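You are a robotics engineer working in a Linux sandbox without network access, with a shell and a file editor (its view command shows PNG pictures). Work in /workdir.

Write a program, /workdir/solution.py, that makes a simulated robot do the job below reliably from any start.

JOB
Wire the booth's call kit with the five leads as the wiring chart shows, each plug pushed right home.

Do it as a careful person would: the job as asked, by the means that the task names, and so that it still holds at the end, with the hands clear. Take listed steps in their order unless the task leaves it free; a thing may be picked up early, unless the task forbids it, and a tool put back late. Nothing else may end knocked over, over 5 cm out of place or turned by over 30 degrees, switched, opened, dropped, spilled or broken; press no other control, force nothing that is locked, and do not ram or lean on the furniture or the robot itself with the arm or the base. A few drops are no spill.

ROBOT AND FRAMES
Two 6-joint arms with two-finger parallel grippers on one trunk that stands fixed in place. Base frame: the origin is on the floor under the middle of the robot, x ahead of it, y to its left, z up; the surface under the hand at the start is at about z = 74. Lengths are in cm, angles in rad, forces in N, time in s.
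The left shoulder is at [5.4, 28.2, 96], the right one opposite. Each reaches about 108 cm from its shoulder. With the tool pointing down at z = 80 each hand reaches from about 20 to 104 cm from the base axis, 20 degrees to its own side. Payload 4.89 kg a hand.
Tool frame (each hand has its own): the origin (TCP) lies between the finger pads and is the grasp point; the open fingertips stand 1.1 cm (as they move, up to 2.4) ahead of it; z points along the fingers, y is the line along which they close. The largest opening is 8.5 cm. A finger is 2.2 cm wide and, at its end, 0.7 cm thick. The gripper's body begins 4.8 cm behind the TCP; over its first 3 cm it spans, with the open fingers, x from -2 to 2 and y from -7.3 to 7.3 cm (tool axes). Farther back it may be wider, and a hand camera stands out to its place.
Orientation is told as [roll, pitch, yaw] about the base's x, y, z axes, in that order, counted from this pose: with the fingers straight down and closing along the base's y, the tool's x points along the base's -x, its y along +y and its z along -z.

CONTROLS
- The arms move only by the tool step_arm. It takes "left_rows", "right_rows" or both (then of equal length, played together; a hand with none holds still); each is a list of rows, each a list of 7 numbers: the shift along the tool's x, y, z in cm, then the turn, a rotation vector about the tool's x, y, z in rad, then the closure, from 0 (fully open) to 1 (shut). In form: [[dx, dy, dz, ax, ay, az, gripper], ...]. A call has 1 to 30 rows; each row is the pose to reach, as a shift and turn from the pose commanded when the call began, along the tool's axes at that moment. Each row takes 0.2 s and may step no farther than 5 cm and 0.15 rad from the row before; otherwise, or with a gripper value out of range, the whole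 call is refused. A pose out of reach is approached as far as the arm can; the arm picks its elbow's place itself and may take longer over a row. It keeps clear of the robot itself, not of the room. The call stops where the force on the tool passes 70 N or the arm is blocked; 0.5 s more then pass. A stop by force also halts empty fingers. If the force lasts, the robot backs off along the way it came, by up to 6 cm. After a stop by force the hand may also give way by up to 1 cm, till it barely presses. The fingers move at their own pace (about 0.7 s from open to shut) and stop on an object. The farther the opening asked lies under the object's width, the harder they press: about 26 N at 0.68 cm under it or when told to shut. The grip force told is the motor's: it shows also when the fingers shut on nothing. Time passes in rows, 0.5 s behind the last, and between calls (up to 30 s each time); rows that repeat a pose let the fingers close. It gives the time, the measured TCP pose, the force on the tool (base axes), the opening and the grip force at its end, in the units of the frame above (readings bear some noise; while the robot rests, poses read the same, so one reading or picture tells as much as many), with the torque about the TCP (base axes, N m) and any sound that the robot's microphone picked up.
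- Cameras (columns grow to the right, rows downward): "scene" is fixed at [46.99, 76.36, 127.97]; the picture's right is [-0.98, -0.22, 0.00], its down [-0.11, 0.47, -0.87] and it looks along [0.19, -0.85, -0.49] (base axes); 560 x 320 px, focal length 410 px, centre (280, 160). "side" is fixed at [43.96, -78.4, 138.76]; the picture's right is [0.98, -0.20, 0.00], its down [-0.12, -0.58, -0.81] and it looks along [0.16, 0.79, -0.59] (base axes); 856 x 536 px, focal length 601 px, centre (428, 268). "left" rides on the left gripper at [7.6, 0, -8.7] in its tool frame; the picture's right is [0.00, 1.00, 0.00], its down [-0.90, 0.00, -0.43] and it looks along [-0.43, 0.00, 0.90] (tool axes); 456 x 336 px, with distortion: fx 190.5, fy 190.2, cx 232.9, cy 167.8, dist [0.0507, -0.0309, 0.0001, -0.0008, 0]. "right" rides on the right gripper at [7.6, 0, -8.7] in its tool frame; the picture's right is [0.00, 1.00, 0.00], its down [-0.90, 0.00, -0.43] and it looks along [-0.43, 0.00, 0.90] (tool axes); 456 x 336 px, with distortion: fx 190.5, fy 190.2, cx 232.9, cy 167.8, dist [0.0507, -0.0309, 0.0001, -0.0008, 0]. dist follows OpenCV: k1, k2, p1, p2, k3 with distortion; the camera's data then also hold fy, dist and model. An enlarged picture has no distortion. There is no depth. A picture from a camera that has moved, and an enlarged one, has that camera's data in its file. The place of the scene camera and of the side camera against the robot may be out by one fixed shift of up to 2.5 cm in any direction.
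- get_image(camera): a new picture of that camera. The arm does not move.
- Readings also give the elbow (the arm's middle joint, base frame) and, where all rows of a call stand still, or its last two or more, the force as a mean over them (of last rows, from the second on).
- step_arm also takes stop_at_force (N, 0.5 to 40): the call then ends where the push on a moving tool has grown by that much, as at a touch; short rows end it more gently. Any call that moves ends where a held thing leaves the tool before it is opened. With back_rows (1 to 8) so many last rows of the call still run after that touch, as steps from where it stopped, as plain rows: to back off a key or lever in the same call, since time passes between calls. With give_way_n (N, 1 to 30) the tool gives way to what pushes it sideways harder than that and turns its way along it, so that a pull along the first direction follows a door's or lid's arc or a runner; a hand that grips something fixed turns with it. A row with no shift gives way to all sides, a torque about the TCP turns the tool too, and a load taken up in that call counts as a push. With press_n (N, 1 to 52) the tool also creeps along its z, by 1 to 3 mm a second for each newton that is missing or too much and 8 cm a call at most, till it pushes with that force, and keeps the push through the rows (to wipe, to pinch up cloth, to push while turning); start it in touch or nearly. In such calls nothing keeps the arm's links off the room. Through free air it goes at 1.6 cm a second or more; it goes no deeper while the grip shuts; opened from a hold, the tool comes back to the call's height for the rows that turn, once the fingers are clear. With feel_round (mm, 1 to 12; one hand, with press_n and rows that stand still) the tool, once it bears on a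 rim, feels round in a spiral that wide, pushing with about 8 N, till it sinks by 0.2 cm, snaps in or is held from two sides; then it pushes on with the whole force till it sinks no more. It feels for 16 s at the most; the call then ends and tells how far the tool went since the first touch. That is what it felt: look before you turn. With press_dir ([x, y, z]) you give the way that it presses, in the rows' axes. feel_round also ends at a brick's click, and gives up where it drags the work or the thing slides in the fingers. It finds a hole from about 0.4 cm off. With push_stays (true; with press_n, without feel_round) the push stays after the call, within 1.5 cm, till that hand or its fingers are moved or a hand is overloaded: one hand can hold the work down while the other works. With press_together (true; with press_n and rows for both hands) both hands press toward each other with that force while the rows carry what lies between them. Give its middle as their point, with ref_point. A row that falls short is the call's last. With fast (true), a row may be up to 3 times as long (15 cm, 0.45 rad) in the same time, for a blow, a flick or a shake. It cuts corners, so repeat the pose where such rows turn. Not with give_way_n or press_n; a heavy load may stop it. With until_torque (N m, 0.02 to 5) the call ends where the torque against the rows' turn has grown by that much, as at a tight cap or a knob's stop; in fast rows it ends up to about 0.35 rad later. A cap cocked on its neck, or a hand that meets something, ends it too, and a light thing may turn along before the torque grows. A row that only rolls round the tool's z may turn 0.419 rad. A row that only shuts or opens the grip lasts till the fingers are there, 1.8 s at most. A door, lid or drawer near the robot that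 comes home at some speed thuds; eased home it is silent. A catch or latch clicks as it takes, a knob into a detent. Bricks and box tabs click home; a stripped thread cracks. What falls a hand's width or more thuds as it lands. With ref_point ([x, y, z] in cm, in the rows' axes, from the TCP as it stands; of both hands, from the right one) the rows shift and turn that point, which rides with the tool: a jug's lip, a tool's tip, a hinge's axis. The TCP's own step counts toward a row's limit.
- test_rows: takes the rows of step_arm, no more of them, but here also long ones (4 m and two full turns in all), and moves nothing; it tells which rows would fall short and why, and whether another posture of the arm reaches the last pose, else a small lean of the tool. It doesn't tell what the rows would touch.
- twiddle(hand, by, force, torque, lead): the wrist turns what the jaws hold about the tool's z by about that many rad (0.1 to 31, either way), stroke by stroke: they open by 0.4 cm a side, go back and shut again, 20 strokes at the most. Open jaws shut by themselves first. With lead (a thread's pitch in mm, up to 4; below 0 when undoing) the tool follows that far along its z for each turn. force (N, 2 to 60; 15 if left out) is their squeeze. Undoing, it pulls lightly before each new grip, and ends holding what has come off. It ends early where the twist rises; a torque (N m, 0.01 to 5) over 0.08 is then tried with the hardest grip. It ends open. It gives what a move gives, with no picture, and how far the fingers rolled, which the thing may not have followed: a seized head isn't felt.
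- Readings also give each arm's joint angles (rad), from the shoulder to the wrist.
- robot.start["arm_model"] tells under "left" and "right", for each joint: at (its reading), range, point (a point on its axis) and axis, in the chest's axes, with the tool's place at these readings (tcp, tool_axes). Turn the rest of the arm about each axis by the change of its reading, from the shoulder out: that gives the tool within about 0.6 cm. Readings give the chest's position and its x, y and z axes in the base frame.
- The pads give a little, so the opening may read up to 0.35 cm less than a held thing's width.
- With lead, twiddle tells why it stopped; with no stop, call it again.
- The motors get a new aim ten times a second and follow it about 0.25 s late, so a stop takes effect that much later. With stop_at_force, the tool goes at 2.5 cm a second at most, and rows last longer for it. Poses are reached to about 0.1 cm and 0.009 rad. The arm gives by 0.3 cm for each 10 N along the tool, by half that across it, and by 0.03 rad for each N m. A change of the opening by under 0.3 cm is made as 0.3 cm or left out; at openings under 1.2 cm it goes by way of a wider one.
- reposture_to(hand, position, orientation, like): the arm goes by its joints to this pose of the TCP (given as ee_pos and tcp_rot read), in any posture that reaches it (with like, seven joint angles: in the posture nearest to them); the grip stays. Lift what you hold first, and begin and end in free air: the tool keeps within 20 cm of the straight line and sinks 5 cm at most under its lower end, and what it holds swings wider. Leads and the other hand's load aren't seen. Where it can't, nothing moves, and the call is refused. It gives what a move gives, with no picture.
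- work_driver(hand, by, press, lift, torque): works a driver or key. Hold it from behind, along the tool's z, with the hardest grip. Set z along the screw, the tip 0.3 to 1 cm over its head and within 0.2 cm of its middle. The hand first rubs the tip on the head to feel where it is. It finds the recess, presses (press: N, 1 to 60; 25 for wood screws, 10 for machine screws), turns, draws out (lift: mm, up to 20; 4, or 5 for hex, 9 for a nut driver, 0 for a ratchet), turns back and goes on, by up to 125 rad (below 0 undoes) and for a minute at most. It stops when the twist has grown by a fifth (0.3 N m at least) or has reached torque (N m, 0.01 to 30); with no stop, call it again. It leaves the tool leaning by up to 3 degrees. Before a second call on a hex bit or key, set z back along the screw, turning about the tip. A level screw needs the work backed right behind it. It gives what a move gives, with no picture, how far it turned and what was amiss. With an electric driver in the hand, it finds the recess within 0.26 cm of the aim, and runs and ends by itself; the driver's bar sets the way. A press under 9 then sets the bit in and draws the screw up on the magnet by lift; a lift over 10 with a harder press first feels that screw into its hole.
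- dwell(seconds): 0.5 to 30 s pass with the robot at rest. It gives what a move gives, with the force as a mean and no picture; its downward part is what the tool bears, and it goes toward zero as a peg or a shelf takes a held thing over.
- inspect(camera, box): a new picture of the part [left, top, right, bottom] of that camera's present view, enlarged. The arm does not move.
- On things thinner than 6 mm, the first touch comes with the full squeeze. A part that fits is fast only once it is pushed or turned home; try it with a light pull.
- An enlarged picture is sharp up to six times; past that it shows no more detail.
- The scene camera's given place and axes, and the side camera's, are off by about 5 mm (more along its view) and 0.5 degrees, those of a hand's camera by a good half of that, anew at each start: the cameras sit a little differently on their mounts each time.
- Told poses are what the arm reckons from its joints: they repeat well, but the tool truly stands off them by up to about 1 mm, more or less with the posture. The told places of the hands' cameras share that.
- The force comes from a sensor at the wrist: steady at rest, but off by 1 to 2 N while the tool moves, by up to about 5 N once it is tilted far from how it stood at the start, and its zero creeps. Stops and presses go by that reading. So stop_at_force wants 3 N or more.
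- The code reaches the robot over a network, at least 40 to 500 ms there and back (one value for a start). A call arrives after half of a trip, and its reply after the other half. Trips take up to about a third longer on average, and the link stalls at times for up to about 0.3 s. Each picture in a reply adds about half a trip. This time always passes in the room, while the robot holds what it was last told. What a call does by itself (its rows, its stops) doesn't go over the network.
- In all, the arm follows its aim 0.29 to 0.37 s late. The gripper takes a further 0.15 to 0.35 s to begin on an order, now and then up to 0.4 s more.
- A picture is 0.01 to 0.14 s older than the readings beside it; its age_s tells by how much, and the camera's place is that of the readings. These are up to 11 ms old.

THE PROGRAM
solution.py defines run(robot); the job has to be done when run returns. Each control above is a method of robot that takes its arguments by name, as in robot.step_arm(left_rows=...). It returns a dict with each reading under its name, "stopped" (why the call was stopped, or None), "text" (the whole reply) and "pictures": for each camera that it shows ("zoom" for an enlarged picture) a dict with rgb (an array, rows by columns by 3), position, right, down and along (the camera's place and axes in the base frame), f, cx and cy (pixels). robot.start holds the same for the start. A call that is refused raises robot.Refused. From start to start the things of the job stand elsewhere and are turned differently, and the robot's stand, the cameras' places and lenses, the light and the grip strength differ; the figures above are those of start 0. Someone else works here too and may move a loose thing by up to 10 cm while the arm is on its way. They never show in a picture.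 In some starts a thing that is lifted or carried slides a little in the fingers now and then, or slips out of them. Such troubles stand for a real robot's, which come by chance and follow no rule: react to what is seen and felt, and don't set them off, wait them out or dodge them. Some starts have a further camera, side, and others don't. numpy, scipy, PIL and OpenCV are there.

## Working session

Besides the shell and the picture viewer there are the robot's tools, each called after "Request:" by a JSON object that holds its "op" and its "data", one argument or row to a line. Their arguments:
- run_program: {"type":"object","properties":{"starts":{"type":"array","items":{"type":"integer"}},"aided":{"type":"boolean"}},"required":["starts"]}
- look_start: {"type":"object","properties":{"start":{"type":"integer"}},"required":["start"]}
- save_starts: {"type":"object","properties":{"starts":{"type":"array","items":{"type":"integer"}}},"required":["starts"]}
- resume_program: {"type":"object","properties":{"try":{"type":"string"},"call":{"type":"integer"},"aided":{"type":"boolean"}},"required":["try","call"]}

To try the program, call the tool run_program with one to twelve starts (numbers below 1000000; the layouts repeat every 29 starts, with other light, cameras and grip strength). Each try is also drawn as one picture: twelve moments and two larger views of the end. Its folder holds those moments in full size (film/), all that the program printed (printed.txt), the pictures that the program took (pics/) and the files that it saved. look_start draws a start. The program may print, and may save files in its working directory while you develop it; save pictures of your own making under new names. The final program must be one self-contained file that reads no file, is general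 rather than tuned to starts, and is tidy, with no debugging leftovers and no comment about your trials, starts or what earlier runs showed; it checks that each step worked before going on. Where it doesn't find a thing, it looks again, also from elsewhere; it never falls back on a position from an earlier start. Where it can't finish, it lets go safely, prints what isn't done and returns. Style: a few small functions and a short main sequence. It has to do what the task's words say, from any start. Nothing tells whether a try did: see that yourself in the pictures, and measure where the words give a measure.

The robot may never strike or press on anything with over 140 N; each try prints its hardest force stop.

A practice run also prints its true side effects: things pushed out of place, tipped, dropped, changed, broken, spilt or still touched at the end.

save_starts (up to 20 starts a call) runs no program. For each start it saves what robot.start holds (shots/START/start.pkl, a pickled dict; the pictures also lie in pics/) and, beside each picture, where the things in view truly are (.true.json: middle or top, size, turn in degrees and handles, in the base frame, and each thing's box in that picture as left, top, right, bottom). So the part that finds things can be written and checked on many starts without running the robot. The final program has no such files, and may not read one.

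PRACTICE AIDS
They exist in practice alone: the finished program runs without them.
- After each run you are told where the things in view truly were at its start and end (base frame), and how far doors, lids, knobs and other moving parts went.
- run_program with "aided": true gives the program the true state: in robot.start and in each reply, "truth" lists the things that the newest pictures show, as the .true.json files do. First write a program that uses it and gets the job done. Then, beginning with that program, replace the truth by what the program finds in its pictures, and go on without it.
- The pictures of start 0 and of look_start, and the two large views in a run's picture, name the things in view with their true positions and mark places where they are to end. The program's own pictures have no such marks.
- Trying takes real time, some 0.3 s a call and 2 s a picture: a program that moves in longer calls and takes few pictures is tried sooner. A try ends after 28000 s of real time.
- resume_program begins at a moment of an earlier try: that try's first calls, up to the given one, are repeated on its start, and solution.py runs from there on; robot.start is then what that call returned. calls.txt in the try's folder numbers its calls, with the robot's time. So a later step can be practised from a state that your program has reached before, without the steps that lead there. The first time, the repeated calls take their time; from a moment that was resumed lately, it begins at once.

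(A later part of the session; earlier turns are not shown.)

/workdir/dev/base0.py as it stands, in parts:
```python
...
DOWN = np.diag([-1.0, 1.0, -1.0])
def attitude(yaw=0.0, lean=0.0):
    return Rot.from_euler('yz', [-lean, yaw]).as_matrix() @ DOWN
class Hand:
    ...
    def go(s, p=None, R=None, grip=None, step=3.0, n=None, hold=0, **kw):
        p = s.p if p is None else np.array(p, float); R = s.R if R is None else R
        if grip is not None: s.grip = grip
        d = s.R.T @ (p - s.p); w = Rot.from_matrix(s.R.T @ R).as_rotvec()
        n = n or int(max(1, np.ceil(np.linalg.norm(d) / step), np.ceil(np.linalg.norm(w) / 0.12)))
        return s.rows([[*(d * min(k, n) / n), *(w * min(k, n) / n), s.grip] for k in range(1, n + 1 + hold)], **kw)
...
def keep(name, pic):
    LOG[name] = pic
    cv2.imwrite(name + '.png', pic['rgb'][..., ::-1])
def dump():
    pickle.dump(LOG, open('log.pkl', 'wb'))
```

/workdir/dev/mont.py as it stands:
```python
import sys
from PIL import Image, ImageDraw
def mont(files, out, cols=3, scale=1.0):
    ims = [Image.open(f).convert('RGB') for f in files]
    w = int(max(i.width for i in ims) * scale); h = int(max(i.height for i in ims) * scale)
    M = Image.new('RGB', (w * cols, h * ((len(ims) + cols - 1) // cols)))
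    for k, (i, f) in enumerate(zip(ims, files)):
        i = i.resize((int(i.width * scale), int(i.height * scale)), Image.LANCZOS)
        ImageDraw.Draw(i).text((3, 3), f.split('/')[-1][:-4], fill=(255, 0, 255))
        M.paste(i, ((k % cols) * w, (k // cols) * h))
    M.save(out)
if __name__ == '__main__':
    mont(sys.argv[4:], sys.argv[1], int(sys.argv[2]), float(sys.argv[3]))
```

View /workdir/v/m.png

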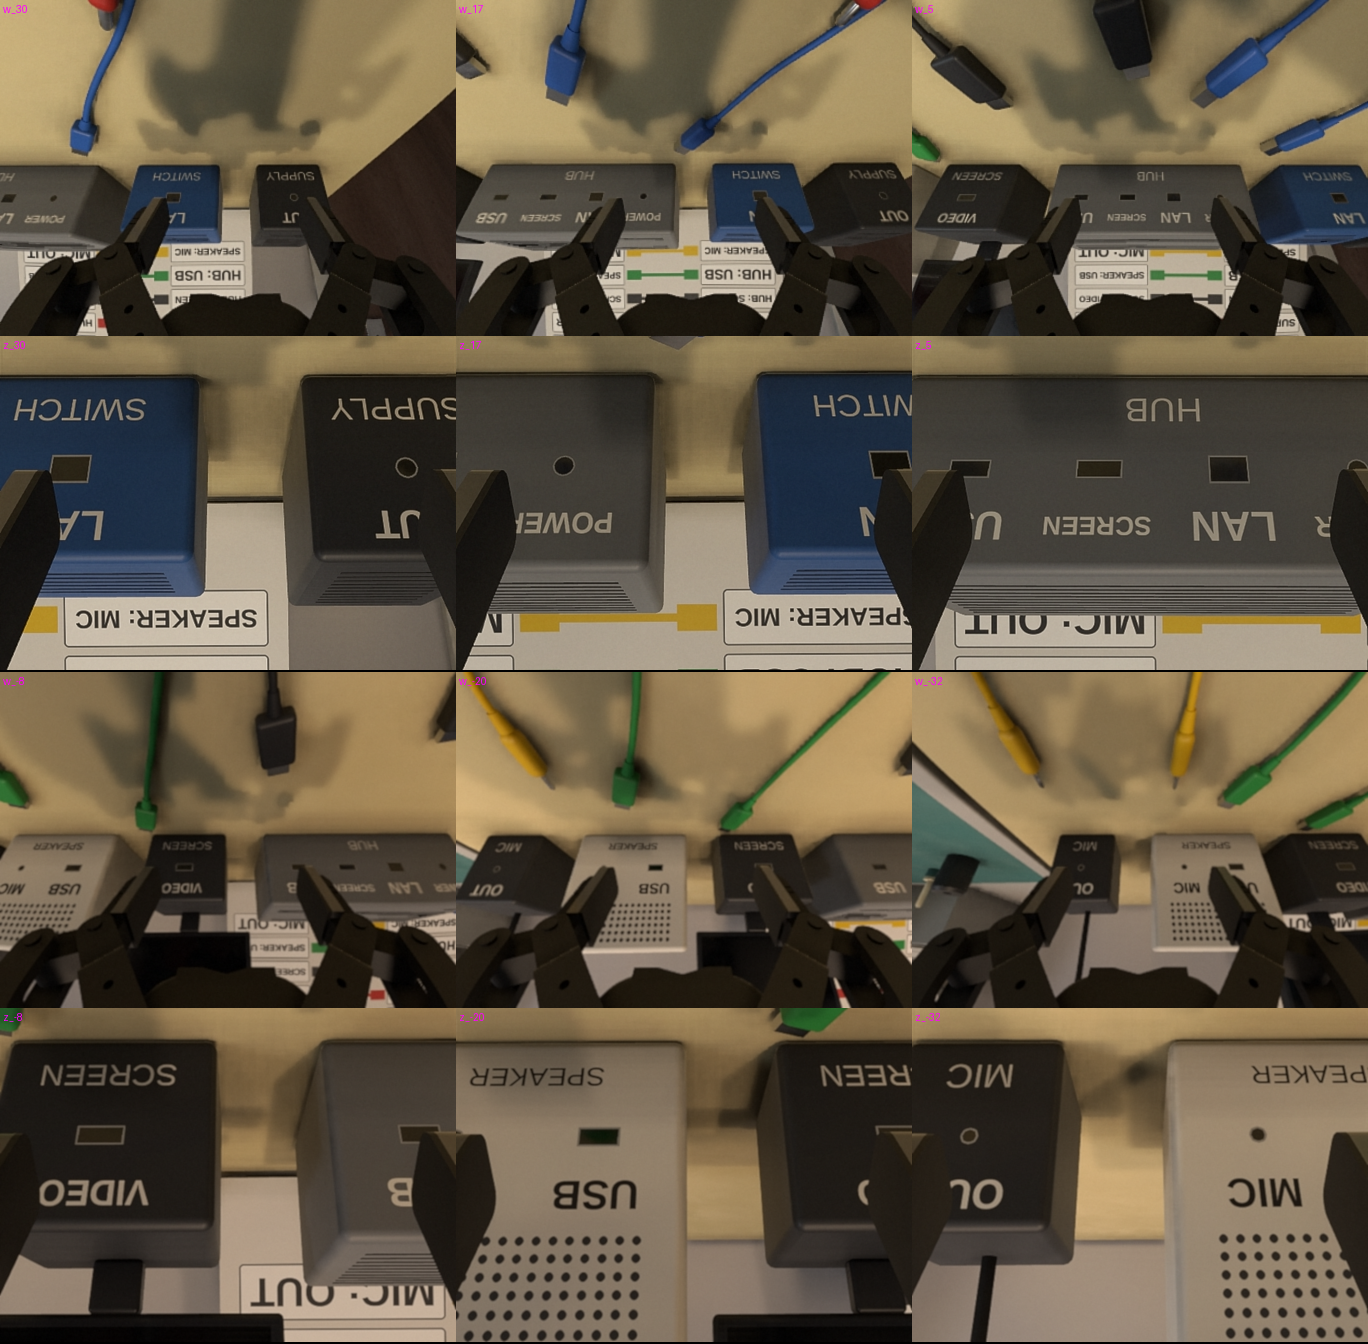

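```bash
cd /workdir; cat >> dev/base0.py <<'EOF'
def project(pic, P):
    d = np.asarray(P, float) - pic['position']
    z = d @ pic['along']
    return np.stack([pic['cx'] + pic['f'] * (d @ pic['right']) / z, pic['cy'] + pic['f'] * (d @ pic['down']) / z], -1)
def camera(h):
    c = h.robot.start['pictures'][h.side]
    R0 = Rot.from_euler('xyz', h.robot.start[h.side + '_tcp_rot']).as_matrix() @ DOWN
    p0 = np.array(h.robot.start[h.side + '_ee_pos'])
    M = h.R @ R0.T
    return dict(c, position=h.p + M @ (c['position'] - p0), right=M @ c['right'], down=M @ c['down'], along=M @ c['along'])
def zoom(h, P, k=6):
    u, v = project(camera(h), P)
    w, hh = 228 / k, 168 / k
    u = np.clip(u, w, 456 - w); v = np.clip(v, hh, 336 - hh)
    pic = h.robot.inspect(camera=h.side, box=[int(u - w), int(v - hh), int(u + w), int(v + hh)])['pictures']['zoom']
    pic['tcp'] = h.p.copy(); pic['R'] = h.R.copy(); pic['side'] = h.side
    return pic
EOF
cat > dev/e2.py <<'EOF'
def run(robot):
    L, R = Hand(robot, 'left'), Hand(robot, 'right')
    print(robot.start['truth'])
    plugs = {}
    for c in ('scene', 'side', 'left', 'right'):
        pass
    T = robot.start['truth']
    for i, t in enumerate(T if isinstance(T, list) else T['things']):
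        if 'plug' not in t['name']: continue
        P = np.array(t['centre']); yaw = np.radians(t['yaw'] + 90)
        h = L if P[1] > -10 else R
        o = R if h is L else L
        if abs(o.p[1] - P[1]) < 30: o.go([55, -35 if o is R else 35, 100], attitude())
        h.go(P + [0, 0, 8], attitude(yaw, 0.0))
        h.go(P + [3 * np.cos(yaw) * (P[0] < 68), 3 * np.sin(yaw) * (P[0] < 68), 5], attitude(yaw, 0.0))
        keep(f'p_{t["name"].split()[0]}_{i}', zoom(h, P, 4))
        h.go(P + [0, 0, 8])
    R.go([55, -35, 100], attitude())
    for y in (33, 23, 14, 8, 4, -1, -11, -20, -24, -33):
        h = L if y > -5 else R
        if y == -11: L.go([55, 35, 100], attitude())
        h.go([72, y, 80], attitude(0, 0.7))
        keep(f's_{y}', zoom(h, [79.5, y, 77.5], 6))
    dump()
EOF
cat dev/base0.py dev/e2.py > solution.py
```

```text
(no output)
```

Request:
{"op": "run_program", "data": {
  "starts": [0],
  "aided": true
}}

```text
start 0: the program ran to its end; ended at 73 s after 64 calls; force stops 0; side effects: none; picture: runs/004_start0/film.png
truly, at the start (base frame, cm): blue lead middle [58.8, 20.7, 74.6]; blue plug middle [71.2, 17.5, 74.6], turned -127.0 degrees; blue plug middle [65.4, 9.9, 74.6], turned -127.0 degrees; red lead middle [48.1, 25.2, 74.2]; red plug middle [60.9, 24.9, 74.6], turned -113.0 degrees; red plug middle [57.1, 16.1, 74.6], turned -113.0 degrees; black lead middle [53.1, -3.6, 74.3]; black plug middle [63.3, 4.0, 74.6], turned -76.0 degrees; black plug middle [65.7, -5.3, 74.6], turned -76.0 degrees; green lead middle [60.1, -15.6, 74.3]; green plug middle [72.9, -15.5, 74.5], turned -112.0 degrees; green plug middle [69.3, -24.4, 74.5], turned -112.0 degrees; yellow lead middle [54.7, -34.2, 74.3]; yellow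 plug middle [66.8, -29.6, 74.5], turned -91.0 degrees; yellow plug middle [66.7, -39.2, 74.5], turned -91.0 degrees; wiring chart middle [101.6, 12.3, 87.3], turned -89.0 degrees
truly, at the end (base frame, cm): blue lead middle [58.8, 20.7, 74.6]; blue plug middle [71.2, 17.5, 74.6], turned -127.0 degrees; blue plug middle [65.4, 9.9, 74.6], turned -127.0 degrees; red lead middle [48.1, 25.2, 74.2]; red plug middle [60.9, 24.9, 74.6], turned -113.0 degrees; red plug middle [57.1, 16.1, 74.6], turned -113.0 degrees; black lead middle [53.1, -3.6, 74.3]; black plug middle [63.3, 4.0, 74.6], turned -76.0 degrees; black plug middle [65.7, -5.3, 74.6], turned -76.0 degrees; green lead middle [60.1, -15.6, 74.3]; green plug middle [72.9, -15.5, 74.5], turned -112.0 degrees; green plug middle [69.3, -24.4, 74.5], turned -112.0 degrees; yellow lead middle [54.7, -34.2, 74.3]; yellow plug middle [66.8, -29.6, 74.5], turned -91.0 degrees; yellow plug middle [66.7, -39.2, 74.5], turned -91.0 degrees; tap bonnet middle [83.0, -56.0, 76.3], turned -90.0 degrees
[{'name': 'blue lead', 'centre': [58.8, 20.7, 74.6], 'corners': [[52.0, 20.1, 74.8], [63.5, 11.4, 74.6], [69.3, 19.0, 74.7], [56.9, 27.1, 74.8]], 'top_z': 74.9}, {'name': 'blue plug', 'centre': [71.2, 17.5, 74.6], 'size': [1.5, 1.3, 5.3], 'yaw': -127.0, 'tilt': 90, 'foot_top_z': [74.0, 75.3]}, {'name': 'blue plug', 'centre': [65.4, 9.9, 74.6], 'size': [1.5, 1.3, 5.3], 'yaw': -127.0, 'tilt': 90, 'foot_top_z': [74.0, 75.3]}, {'name': 'red lead', 'centre': [48.1, 25.2, 74.2], 'corners': [[40.7, 25.6, 74.1], [55.1, 17.0, 74.6], [58.8, 25.8, 74.6], [43.6, 30.8, 74.2]], 'top_z': 74.6}, {'name': 'red plug', 'centre': [60.9, 24.9, 74.6], 'size': [1.2, 1.2, 5.0], 'yaw': -113.0, 'tilt': 90, 'foot_top_z': [74.0, 75.2]}, {'name': 'red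 plug', 'centre': [57.1, 16.1, 74.6], 'size': [1.2, 1.2, 5.0], 'yaw': -113.0, 'tilt': 90, 'foot_top_z': [74.0, 75.2]}, {'name': 'black lead', 'centre': [53.1, -3.6, 74.3], 'corners': [[46.9, -1.4, 74.2], [47.6, -8.6, 74.2], [63.5, -5.9, 74.6], [61.1, 3.4, 74.6]], 'top_z': 74.6}, {'name': 'black plug', 'centre': [63.3, 4.0, 74.6], 'size': [2.1, 1.2, 4.9], 'yaw': -76.0, 'tilt': 90, 'foot_top_z': [74.0, 75.2]}, {'name': 'black plug', 'centre': [65.7, -5.3, 74.6], 'size': [2.1, 1.2, 4.9], 'yaw': -76.0, 'tilt': 90, 'foot_top_z': [74.0, 75.2]}, {'name': 'green lead', 'centre': [60.1, -15.6, 74.3], 'corners': [[52.8, -16.4, 74.2], [67.2, -23.6, 74.5], [70.8, -14.7, 74.5], [56.4, -10.1, 74.2]], 'top_z': 74.5}, {'name': 'green plug', 'centre': [72.9, -15.5, 74.5], 'size': [1.7, 1.1, 4.9], 'yaw': -112.0, 'tilt': 90, 'foot_top_z': [74.0, 75.1]}, {'name': 'green plug', 'centre': [69.3, -24.4, 74.5], 'size': [1.7, 1.1, 4.9], 'yaw': -112.0, 'tilt': 90, 'foot_top_z': [74.0, 75.1]}, {'name': 'yellow lead', 'centre': [54.7, -34.2, 74.3], 'corners': [[48.3, -30.7, 74.2], [48.6, -37.8, 74.2], [64.2, -39.2, 74.5], [64.3, -29.6, 74.5]], 'top_z': 74.5}, {'name': 'yellow plug', 'centre': [66.8, -29.6, 74.5], 'size': [1.1, 1.1, 5.4], 'yaw': -91.0, 'tilt': 90, 'foot_top_z': [74.0, 75.1]}, {'name': 'yellow plug', 'centre': [66.7, -39.2, 74.5], 'size': [1.1, 1.1, 5.4], 'yaw': -91.0, 'tilt': 90, 'foot_top_z': [74.0, 75.1]}, {'name': 'wiring chart', 'centre': [101.6, 12.3, 87.3], 'size': [42.0, 19.3, 26.5], 'yaw': -89.0, 'tilt': 0, 'foot_top_z': [74.0, 100.5]}]
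```

```bash
cd /workdir/runs/004_start0; python3 ../../dev/mont.py ../../v/m.png 4 1 p_*.png;  python3 ../../dev/mont.py ../../v/m2.png 4 1 s_33.png s_23.png s_14.png s_8.png s_4.png s_-1.png s_-11.png s_-20.png s_-24.png s_-33.png
```

```text
(no output)
```

View /workdir/v/m.png

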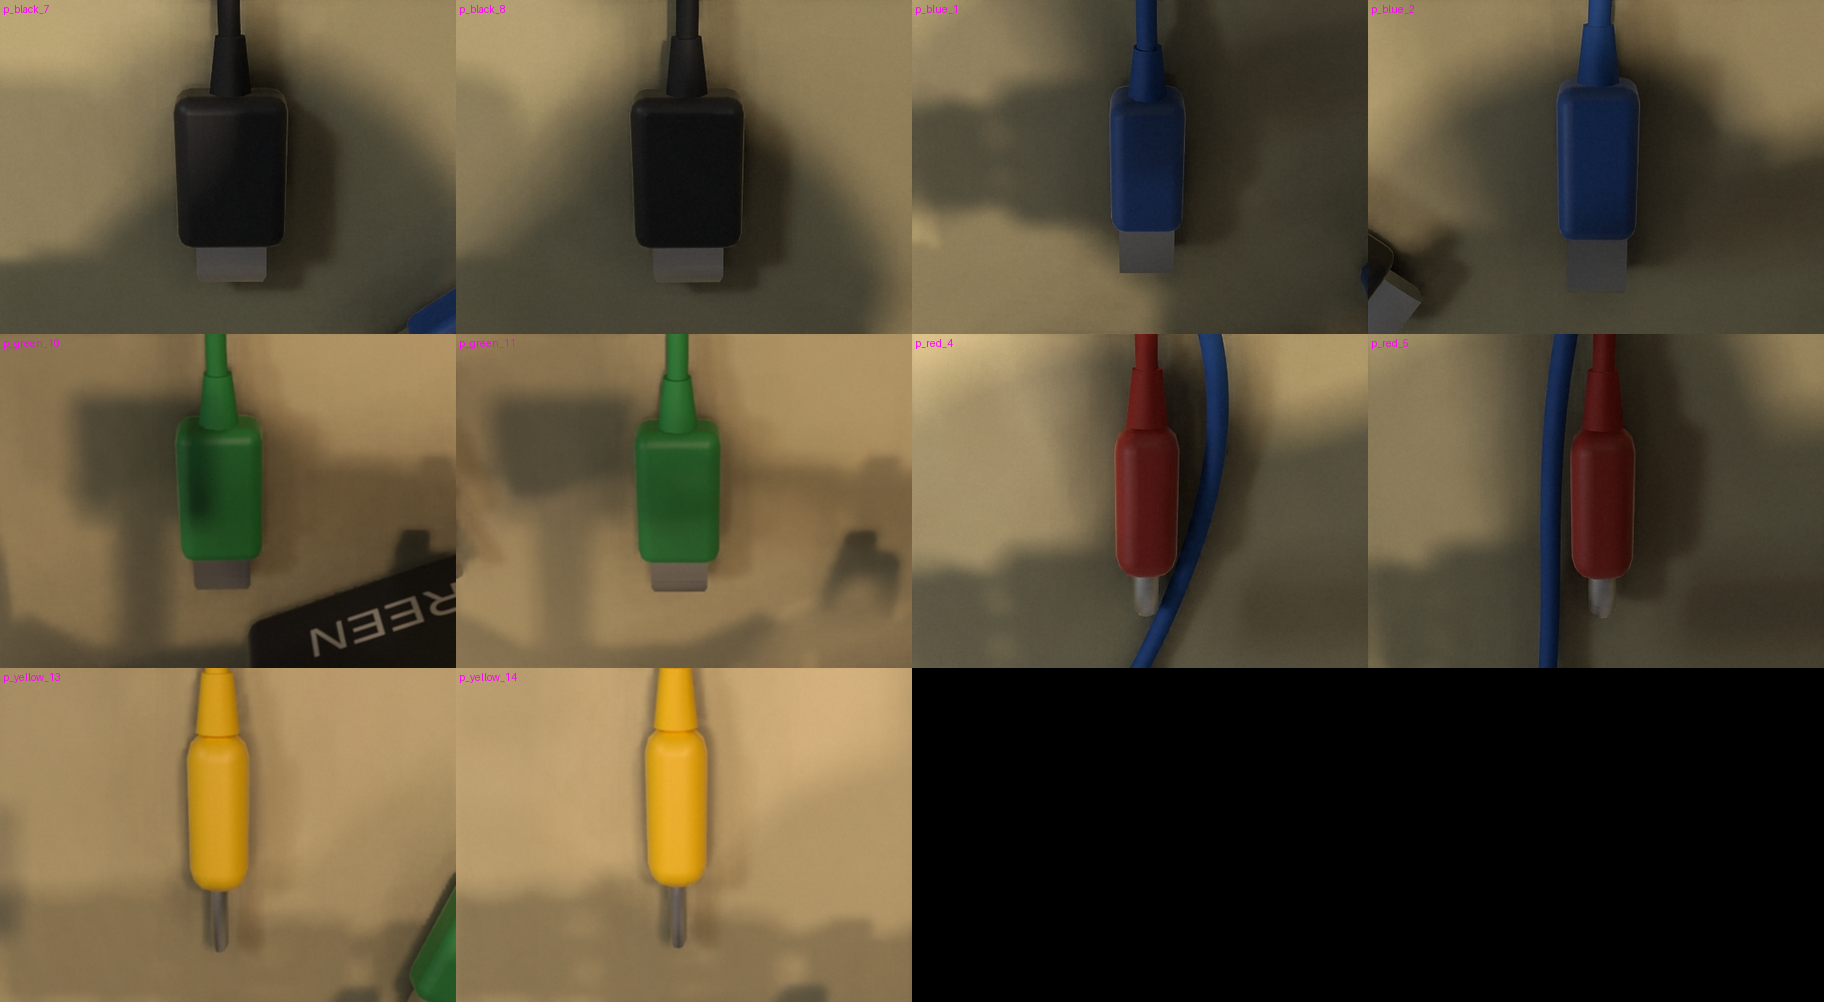

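View /workdir/v/m2.png

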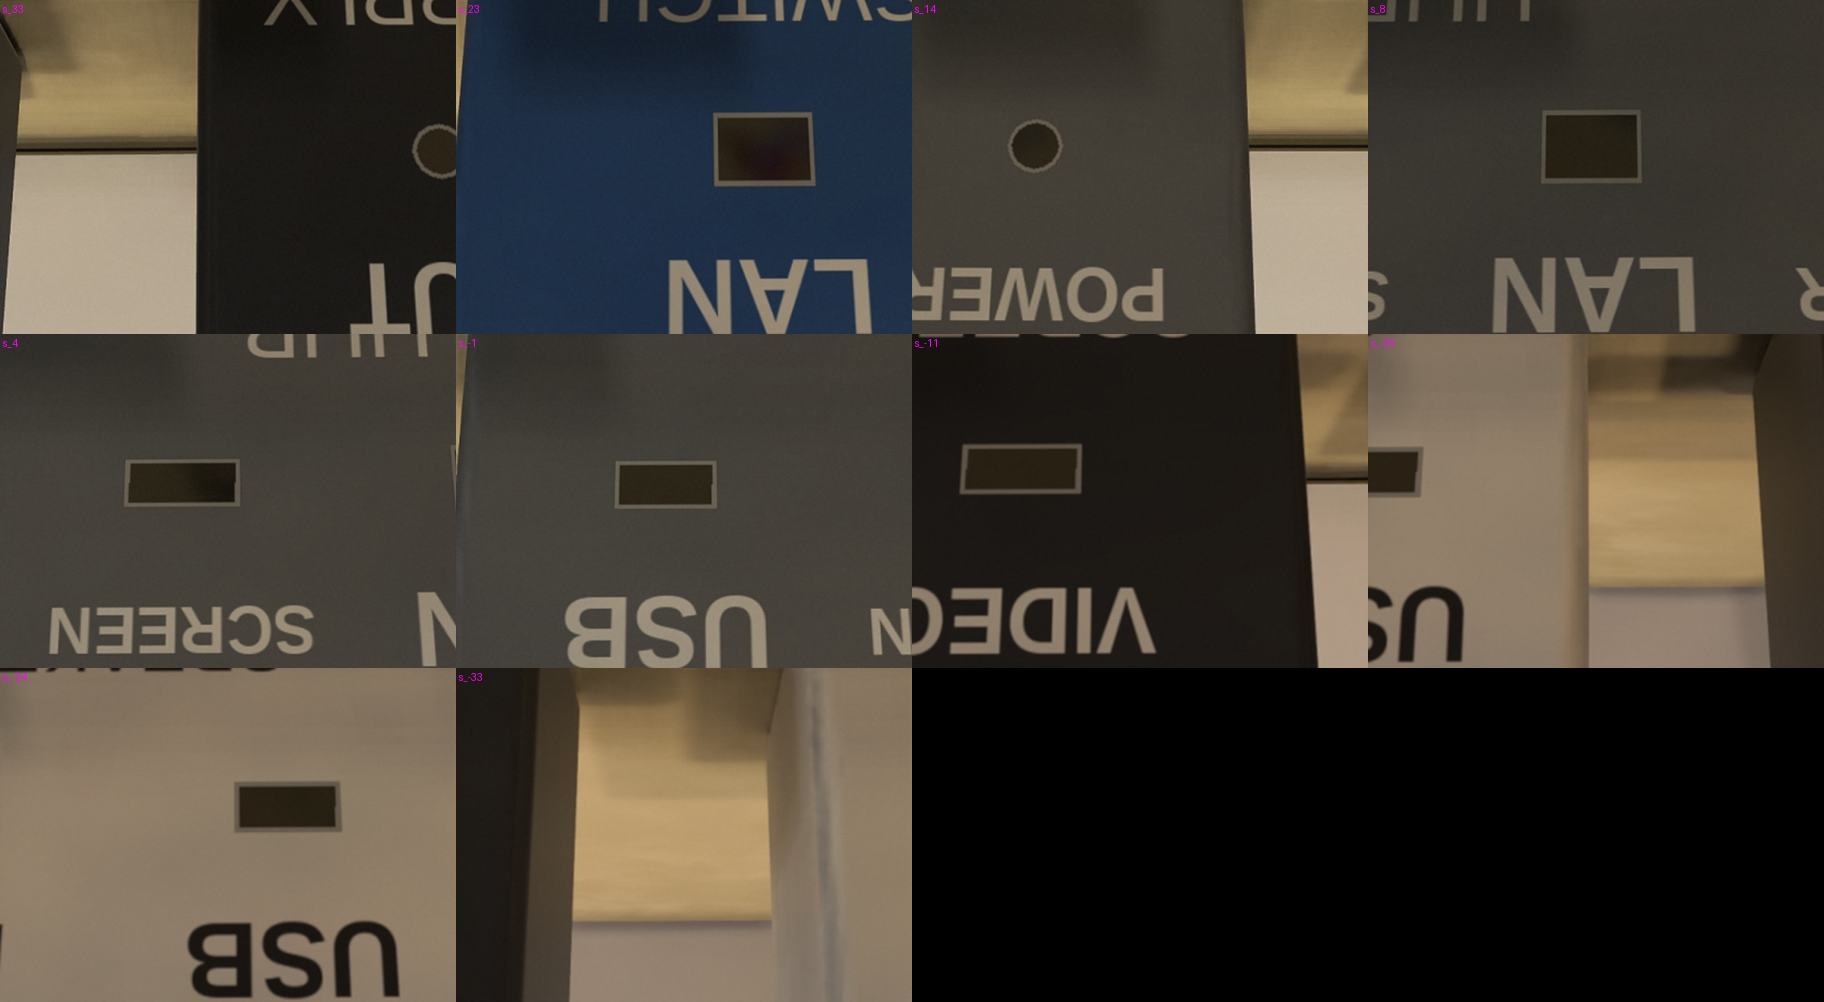

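```bash
cd /workdir; cat > dev/an.py <<'EOF'
import pickle, numpy as np, cv2
np.set_printoptions(precision=3, suppress=True, linewidth=200)
def ray(p, uv):
    d = p['along'] + p['right'] * (uv[0] - p['cx']) / p['f'] + p['down'] * (uv[1] - p['cy']) / p['f']
    return d / np.linalg.norm(d)
def tri(obs):
    A = np.zeros((3, 3)); b = np.zeros(3)
    for p, uv in obs:
        d = ray(p, uv); M = np.eye(3) - np.outer(d, d); A += M; b += M @ p['position']
    return np.linalg.solve(A, b)
def hit(p, uv, ax, val):
    d = ray(p, uv); return p['position'] + d * (val - p['position'][ax]) / d[ax]
def project(pic, P):
    d = np.asarray(P, float) - pic['position']
    z = d @ pic['along']
    return np.stack([pic['cx'] + pic['f'] * (d @ pic['right']) / z, pic['cy'] + pic['f'] * (d @ pic['down']) / z], -1)
EOF
python3 -c "
import sys; sys.path.insert(0,'dev')
from an import *
A=pickle.load(open('runs/003_start0/log.pkl','rb')); B=pickle.load(open('runs/004_start0/log.pkl','rb'))
print('OUT',tri([(A['z_30'],(406,131)),(B['s_33'],(441,151))]))
print('SW',tri([(A['z_30'],(71,132)),(B['s_23'],(309,149))]))
print('POW',tri([(A['z_17'],(108,130)),(B['s_14'],(123,146))]))
print('LAN',tri([(A['z_5'],(317,133)),(B['s_8'],(223,147))]))
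print('SCR',tri([(A['z_5'],(187,133)),(B['s_4'],(182,149))]))
print('VID',tri([(A['z_-8'],(100,127)),(B['s_-11'],(109,135))]))
print('USB',tri([(A['z_-20'],(143,129)),(B['s_-24'],(288,139))]))
for k,uv in (('z_30',(406,131)),('z_30',(71,132)),('z_17',(108,130)),('z_5',(317,133)),('z_5',(187,133)),('z_-8',(100,127)),('z_-20',(143,129)),('z_-32',(346,127)),('z_-32',(57,128))):
    print(k,hit(A[k],uv,0,80.0))
print(hit(B['s_-1'],(210,150),0,80))
for k,uv in (('z_30',(100,40)),('z_30',(400,38)),('z_17',(100,37)),('z_5',(100,42)),('z_5',(400,42)),('z_-8',(100,32)),('z_-20',(100,33)),('z_-32',(100,33)),('z_-32',(400,33))):
    print('foot',k,hit(A[k],uv,2,74.0))
print('plugs')
for k,rows,z in (('p_black_7',(35,90,246,281),(74.6,75.2,75.2,74.85)),('p_blue_2',(24,80,239,291),(74.6,75.3,75.3,75.05)),('p_green_11',(42,87,228,257),(74.6,75.1,75.1,74.8)),('p_red_5',(35,95,244,283),(74.6,74.8,74.8,74.7)),('p_yellow_14',(0,62,218,280),(74.6,74.8,74.8,74.6))):
    P=np.array([hit(B[k],(228,v),2,zz) for v,zz in zip(rows,z)])
    print(k,np.linalg.norm(np.diff(P[:,:2],axis=0),axis=1),P[-1])
"

```

```text
OUT [76.454 36.013 77.853]
SW [76.595 24.113 77.82 ]
POW [76.566 12.471 77.851]
LAN [76.522  7.85  77.852]
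SCR [76.549  3.258 77.856]
VID [ 76.085 -12.645  77.797]
USB [ 76.232 -23.139  77.743]
z_30 [80.    37.188 76.442]
z_30 [80.    23.01  76.453]
z_17 [80.    11.608 76.487]
z_5 [80.     8.406 76.493]
z_5 [80.     2.929 76.514]
z_-8 [ 80.    -13.717  76.225]
z_-20 [ 80.    -23.837  76.26 ]
z_-32 [ 80.    -27.306  76.199]
z_-32 [ 80.    -39.5    76.217]
[80.    -1.388 77.035]
foot z_30 [76.538 24.693 74.   ]
foot z_30 [76.438 36.37  74.   ]
foot z_17 [76.561 11.718 74.   ]
foot z_5 [76.761 -0.357 74.   ]
foot z_5 [76.68  11.391 74.   ]
foot z_-8 [ 75.992 -13.122  74.   ]
foot z_-20 [ 75.959 -25.051  74.   ]
foot z_-32 [ 75.995 -37.088  74.   ]
foot z_-32 [ 76.033 -25.737  74.   ]
plugs
p_black_7 [0.826 2.961 0.925] [65.489  4.573 74.85 ]
p_blue_2 [0.813 2.962 1.235] [67.293  8.455 75.05 ]
p_green_11 [0.713 3.131 0.933] [ 71.084 -25.175  74.8  ]
p_red_5 [1.003 2.914 0.908] [59.245 15.097 74.7  ]
p_yellow_14 [1.003 2.919 1.421] [ 69.008 -39.277  74.6  ]
```

```bash
cd /workdir; cat >> dev/base0.py <<'EOF'
def truth(robot, r, name):
    return [t for t in r['truth'] if t['name'] == name]
def say(h, tag):
    r = h.r
    print(tag, 't', r['time_s'], h.p, r[h.side + '_tcp_rot'], 'F', h.f, 'M', r[h.side + '_moment'], 'w', h.w, r[h.side + '_grip_force'], r['stopped'], [l for l in r['text'].split('\n') if not l.startswith(('left', 'right', 'chest', 'time', 'truth'))])
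def closure(w):
    return float(np.clip(1 - w / 8.5, 0, 1))
EOF
cat > dev/e3.py <<'EOF'
def run(robot):
    L, R = Hand(robot, 'left'), Hand(robot, 'right')
    t = truth(robot, robot.start, 'blue plug')[0]
    P = np.array(t['centre']); yaw = np.radians(t['yaw'] + 90); a = np.array([np.cos(yaw), np.sin(yaw), 0])
    lean = 0.2
    A = attitude(yaw, lean)
    G = P + a * (2.65 - 1.3 - 1.8); G[2] = 74.0 + 1.1 * np.sin(lean)
    tcp = G - 2.4 * A[:, 2]
    for g in (0.2, 0.4, 0.5, 0.6, 0.7, 0.8, 0.9, 1.0, 0.65):
        L.go(grip=g); say(L, f'grip {g}')
    L.go(tcp + [0, 0, 6], A, grip=closure(3.0)); say(L, 'above')
    L.go(tcp + [0, 0, 0.6], A); say(L, 'near')
    L.go(tcp - [0, 0, 0.5], A, n=8, stop_at_force=4); say(L, 'touch')
    print('expected', tcp)
    L.go(L.p + [0, 0, 0.15], A); say(L, 'up')
    keep('a0', zoom(L, G, 3))
    L.go(grip=1.0); say(L, 'shut')
    keep('a1', zoom(L, G, 3))
    L.go(L.p + [-1, 0, 3.8], A, step=1.5); say(L, 'lift')
    keep('a2', zoom(L, L.p + 2.2 * L.R[:, 2], 3))
    A = attitude(0, lean)
    S = np.array([76.4, 24.1, 77.8])
    off = -2.4 * A[:, 2] - np.array([3.1, 0, 0.65 - 0.1 - 1.1 * np.sin(lean)])
    L.go(S + off - [1.5, 0, 0], A, step=1.5); say(L, 'front')
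    keep('a3', zoom(L, L.p + 2.2 * L.R[:, 2], 3))
    keep('a4', zoom(L, S - [1.5, 0, 0], 6))
    r = robot.get_image(camera='scene'); print(truth(robot, r, 'blue plug'))
    R.go([68, -5, 92], attitude(1.0, 0.3)); say(R, 'R')
    R.go([70, 6, 84], attitude(1.2, 0.6)); say(R, 'R')
    keep('b0', robot.get_image(camera='right')['pictures']['right'])
    keep('b1', zoom(R, S - [2, 0, 0], 6))
    L.go(S + off + [1.5, 0, 0], A, n=15, stop_at_force=6); say(L, 'in')
    keep('a5', zoom(L, S, 6)); keep('b2', zoom(R, S - [2, 0, 0], 6))
    L.go(n=3, press_n=25, press_dir=list(L.R.T @ [1, 0, 0]), feel_round=3); say(L, 'feel')
    keep('a6', zoom(L, S, 6)); keep('b3', zoom(R, S - [2, 0, 0], 6))
    L.go(grip=closure(2.5)); say(L, 'open')
    L.go(L.p + [-1, 0, 8]); say(L, 'up')
    keep('a7', zoom(L, S, 4)); keep('b4', zoom(R, S - [2, 0, 0], 6))
    dump()
EOF
cat dev/base0.py dev/e3.py > solution.py
```

```text
(no output)
```

Request:
{"op": "run_program", "data": {
  "starts": [0],
  "aided": true
}}

```text
start 0: the program ran to its end; ended at 41 s after 36 calls; force stops 0; side effects: none; picture: runs/005_start0/film.png
truly, at the start (base frame, cm): blue lead middle [58.8, 20.7, 74.6]; blue plug middle [71.2, 17.5, 74.6], turned -127.0 degrees; blue plug middle [65.4, 9.9, 74.6], turned -127.0 degrees; red lead middle [48.1, 25.2, 74.2]; red plug middle [60.9, 24.9, 74.6], turned -113.0 degrees; red plug middle [57.1, 16.1, 74.6], turned -113.0 degrees; black lead middle [53.1, -3.6, 74.3]; black plug middle [63.3, 4.0, 74.6], turned -76.0 degrees; black plug middle [65.7, -5.3, 74.6], turned -76.0 degrees; green lead middle [60.1, -15.6, 74.3]; green plug middle [72.9, -15.5, 74.5], turned -112.0 degrees; green plug middle [69.3, -24.4, 74.5],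 turned -112.0 degrees; yellow lead middle [54.7, -34.2, 74.3]; yellow plug middle [66.8, -29.6, 74.5], turned -91.0 degrees; yellow plug middle [66.7, -39.2, 74.5], turned -91.0 degrees; wiring chart middle [101.6, 12.3, 87.3], turned -89.0 degrees
truly, at the end (base frame, cm): blue lead middle [59.7, 21.3, 75.4]; blue plug middle [75.1, 24.0, 78.0], turned -90.0 degrees; blue plug middle [65.4, 9.9, 74.6], turned -127.0 degrees; red lead middle [48.1, 25.2, 74.2]; red plug middle [60.9, 24.9, 74.6], turned -113.0 degrees; red plug middle [57.1, 16.1, 74.6], turned -113.0 degrees; black lead middle [53.1, -3.6, 74.3]; black plug middle [63.3, 4.0, 74.6], turned -76.0 degrees; black plug middle [65.7, -5.3, 74.6], turned -76.0 degrees; green lead middle [60.1, -15.6, 74.3]; green plug middle [72.9, -15.5, 74.5], turned -112.0 degrees; green plug middle [69.3, -24.4, 74.5], turned -112.0 degrees; yellow lead middle [54.7, -34.2, 74.3]; yellow plug middle [66.8, -29.6, 74.5], turned -91.0 degrees; yellow plug middle [66.7, -39.2, 74.5], turned -91.0 degrees; wiring chart middle [101.6, 12.3, 87.3], turned -89.0 degrees
 [70.5  18.06 76.54] [-0.005, -0.201, -0.644] F [ 0.4 -0.4  1.1] M [0.11, 0.07, 0.03] w 2.99 0.3 stopped in row 7 (left hand): the force on the tool changed by as much as was asked; the commanded pose now lies on the row's line, as far along as the tool got ["stopped in row 7 (left hand): the force on the tool changed by as much as was asked; the commanded pose now lies on the row's line, as far along as the tool got"]
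expected [70.4598195  18.05776601 76.57069605]
up t 18.6 [70.51 18.07 76.64] [-0.005, -0.201, -0.644] F [ 0.4 -0.6  0.2] M [0.1, 0.04, 0.01] w 2.99 0.0 None []
shut t 20.1 [70.51 18.07 76.65] [-0.005, -0.201, -0.644] F [ 0.5 -0.7  0.5] M [0.14, 0.05, 0.0] w 1.51 25.5 None []
lift t 21.6 [69.47 18.08 80.5 ] [0.007, -0.199, -0.646] F [ 0.4 -0.5 -1. ] M [0.05, 0.01, -0.01] w 1.51 25.2 None []
front t 23.8 [71.33 24.08 79.8 ] [0.0, -0.199, 0.0] F [-0.2 -1.1 -0.5] M [0.17, -0.05, 0.03] w 1.51 26.3 None []
[{'name': 'blue plug', 'centre': [72.2, 24.1, 77.8], 'size': [1.5, 1.3, 5.3], 'yaw': -90.0, 'tilt': 90, 'foot_top_z': [77.1, 78.4]}, {'name': 'blue plug', 'centre': [65.4, 9.9, 74.6], 'size': [1.5, 1.3, 5.3], 'yaw': -127.0, 'tilt': 90, 'foot_top_z': [74.0, 75.3]}]
R t 27.1 [67.99 -4.96 91.96] [0.0, -0.299, 1.0] F [0.5 0.6 0.1] M [-0.08, 0.07, 0.02] w 8.52 0.1 None []
R t 28.9 [70.03  5.95 84.04] [0.0, -0.598, 1.201] F [1.4 0.8 0.1] M [-0.08, 0.14, 0.12] w 8.52 0.1 None []
in t 32.1 [73.08 24.07 79.83] [0.0, -0.201, -0.002] F [ 0.3 -1.3 -0.1] M [0.15, 0.02, 0.01] w 1.51 25.8 stopped in row 12 (left hand): the force on the tool changed by as much as was asked; the commanded pose now lies on the row's line, as far along as the tool got ["stopped in row 12 (left hand): the force on the tool changed by as much as was asked; the commanded pose now lies on the row's line, as far along as the tool got"]
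feel t 37.7 [74.45 24.   80.07] [0.0, -0.126, 0.004] F [-1.4 -0.9  0.4] M [0.1, -0.08, 0.01] w 1.48 25.7 stopped in row 3 (left hand): it sank and bears again, or is held from two sides; the commanded pose is now the measured one ['the left tool went since the first touch: [1.38, -0.08, 0.25]', 'heard: snap', 'stopped in row 3 (left hand): it sank and bears again, or is held from two sides; the commanded pose is now the measured one']
open t 39.4 [74.53 24.   79.99] [0.0, -0.126, 0.004] F [ 0.  -0.3 -0.2] M [0.04, -0.01, 0.0] w 2.48 0.0 None []
up t 40.8 [73.51 24.   87.99] [0.0, -0.126, 0.004] F [-0.2 -0.4 -0.4] M [0.07, -0.04, 0.01] w 2.48 0.1 None []
```

```bash
cd /workdir/runs/005_start0; head -12 printed.txt | cut -c1-200; python3 ../../dev/mont.py ../../v/m.png 4 1 a?.png b?.png
```

```text
grip 0.2 t 1.4 [ 63.97  26.04 101.7 ] [-0.002, 0.0, 0.0] F [ 0.   0.1 -0.3] M [-0.01, 0.0, 0.0] w 6.83 0.1 None []
grip 0.4 t 2.7 [ 63.97  26.04 101.7 ] [-0.002, 0.0, 0.0] F [ 0.  -0.1 -0.2] M [0.02, 0.0, 0.0] w 5.12 0.0 None []
grip 0.5 t 4.1 [ 63.97  26.04 101.7 ] [-0.002, 0.0, 0.0] F [-0.2  0.   0. ] M [0.02, -0.03, 0.0] w 4.23 0.1 None []
grip 0.6 t 5.3 [ 63.97  26.04 101.7 ] [-0.002, 0.0, 0.0] F [-0.2 -0.2  0. ] M [0.03, -0.03, 0.0] w 3.43 0.0 None []
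grip 0.7 t 6.7 [ 63.97  26.04 101.7 ] [-0.002, 0.0, 0.0] F [-0.2 -0.2  0. ] M [0.02, -0.03, 0.0] w 2.52 0.2 None []
grip 0.8 t 8.0 [ 63.97  26.04 101.7 ] [-0.002, 0.0, 0.0] F [ 0.   0.1 -0.4] M [-0.01, -0.01, 0.01] w 1.72 0.0 None []
grip 0.9 t 9.4 [ 63.97  26.04 101.7 ] [-0.002, 0.0, 0.0] F [-0.1  0.1 -0.2] M [-0.01, -0.02, 0.0] w 0.83 0.0 None []
grip 1.0 t 10.7 [ 63.97  26.04 101.7 ] [-0.002, 0.0, 0.0] F [-0.1 -0.1 -0.2] M [0.02, -0.01, 0.0] w 0.0 21.2 None []
grip 0.65 t 12.1 [ 63.97  26.04 101.7 ] [-0.002, 0.0, 0.0] F [-0.3  0.  -0.2] M [-0.01, -0.04, 0.01] w 2.99 0.1 None []
above t 14.5 [70.46 18.04 82.55] [0.003, -0.199, -0.648] F [ 0.7 -1.1  0.2] M [0.15, 0.08, 0.03] w 2.99 0.0 None []
near t 15.6 [70.53 18.05 77.19] [0.004, -0.201, -0.646] F [ 1.  -0.9 -0.2] M [0.12, 0.12, 0.03] w 2.99 0.1 None []
touch t 17.6 [70.5  18.06 76.54] [-0.005, -0.201, -0.644] F [ 0.4 -0.4  1.1] M [0.11, 0.07, 0.03] w 2.99 0.3 stopped in row 7 (left hand): the force on the tool changed by as much as was asked; the co
```

View /workdir/v/m.png

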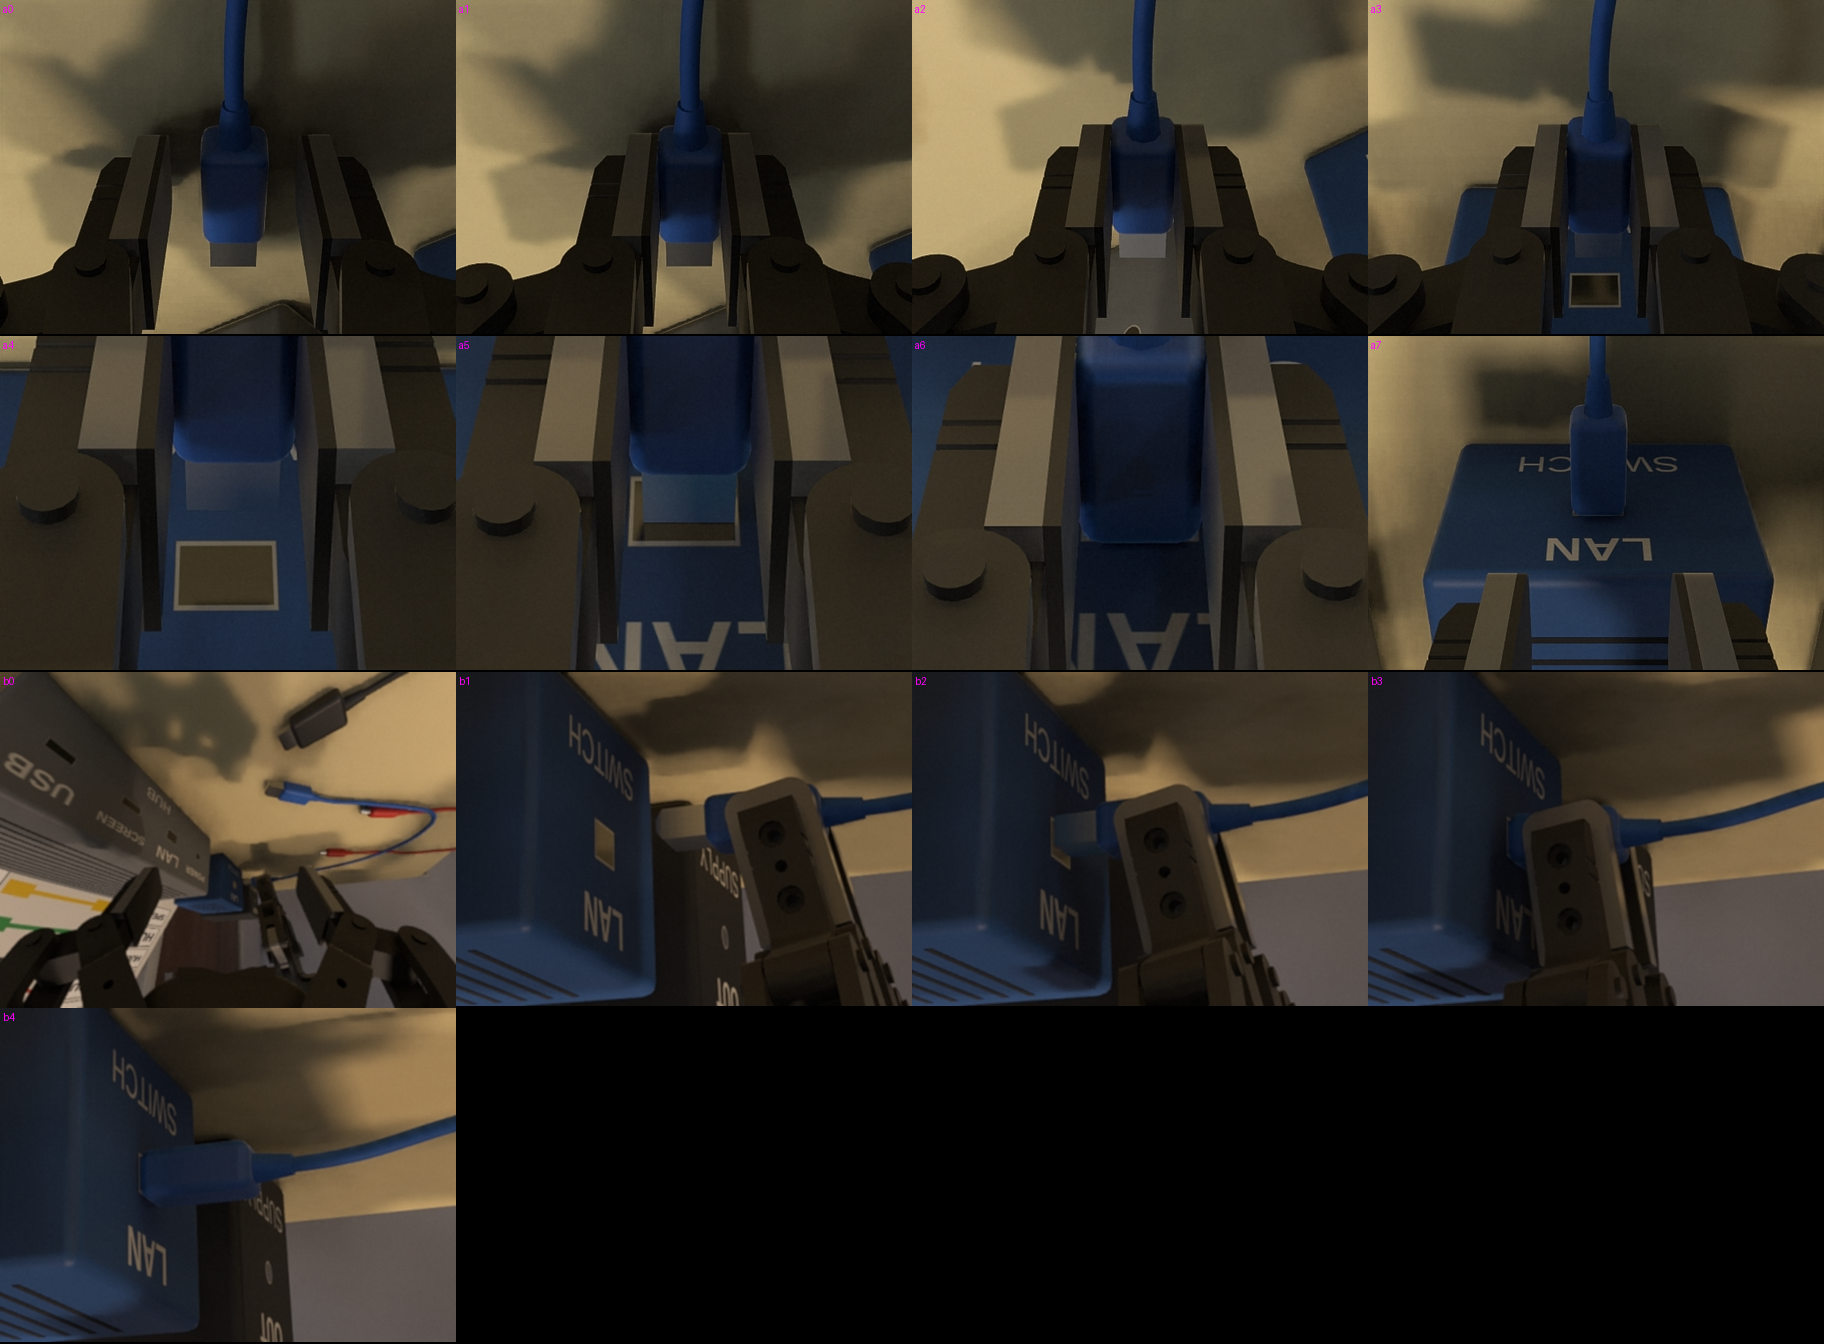

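```bash
cd /workdir; cat > dev/e4.py <<'EOF'
SOCK = dict(blue=(24.0, 7.8), red=(35.9, 12.4), black=(3.2, -12.6), green=(-1.4, -23.1), yellow=(-28.1, -38.1))
def run(robot):
    L, R = Hand(robot, 'left'), Hand(robot, 'right')
    n = 0
    for col in ('blue', 'red', 'black', 'green', 'yellow'):
        for k in (0, 1):
            S = np.array([76.45, SOCK[col][k], 78.0])
            h = L if S[1] > -5 else R
            o = R if h is L else L
            o.go([55, -35 if o is R else 35, 100], attitude())
            h.go([60, S[1], 95], attitude())
            r = robot.get_image(camera=h.side); keep(f'o{n}', r['pictures'][h.side])
            ts = [t for t in truth(robot, r, col + ' plug') if t['centre'][2] < 77.5]
            print(col, k, ts)
            if not ts: continue
            t = max(ts, key=lambda t: t['centre'][1])
            P = np.array(t['centre']); yaw = np.radians(t['yaw'] + 90); a = np.array([np.cos(yaw), np.sin(yaw), 0])
            lean = 0.2
            tip = t['size'][2] - 4.0
            A = attitude(yaw, lean)
            G = P + a * (t['size'][2] / 2 - tip - 1.8); G[2] = 74.0 + 1.1 * np.sin(lean)
            tcp = G - 2.4 * A[:, 2]
            h.go(tcp + [0, 0, 6], A, grip=closure(t['size'][0] + 1.0))
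            h.go(tcp + [0, 0, 1.0], A)
            h.go(tcp + [0, 0, 0.1], A, n=6, stop_at_force=4); say(h, 'touch')
            up = h.p[2] - tcp[2]
            h.go(grip=1.0); say(h, 'shut')
            keep(f'g{n}', zoom(h, G, 3))
            h.go(h.p + [-1, 0, 4.5], A, step=1.5)
            A = attitude(0, lean)
            off = -2.4 * A[:, 2] - np.array([1.8 + tip, 0, P[2] - 74 - up - 1.1 * np.sin(lean)])
            h.go(S + off - [3, 0, -1], A, step=1.5)
            h.go(S + off - [0.8, 0, 0], A, step=1.5); say(h, 'front')
            keep(f'f{n}', zoom(h, S - [1.5, 0, 0], 4))
            r = robot.get_image(camera=h.side); print(truth(robot, r, col + ' plug'))
            h.go(S + off + [tip + 1.0, 0, 0], A, n=15, stop_at_force=10); say(h, 'in')
            print('depth', h.p[0] - (S + off)[0], 'of', tip)
            if 'snap' not in h.r['text']:
                if h.p[0] - (S + off)[0] < 0.3:
                    h.go(n=3, press_n=25, press_dir=list(h.R.T @ [1, 0, 0]), feel_round=4); say(h, 'feel')
                else:
                    h.go(n=15, press_n=25, press_dir=list(h.R.T @ [1, 0, 0])); say(h, 'press')
            print('depth', h.p[0] - (S + off)[0], 'of', tip)
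            h.go(grip=closure(t['size'][0] + 0.8))
            h.go(h.p + [-1, 0, 8])
            keep(f'h{n}', zoom(h, S, 4))
            h.go([60, S[1], 95], attitude())
            n += 1
    L.go([55, 20, 100], attitude()); R.go([55, -20, 100], attitude())
    keep('end', robot.get_image(camera='side')['pictures']['side'])
    dump()
EOF
cat dev/base0.py dev/e4.py > solution.py
```

```text
(no output)
```

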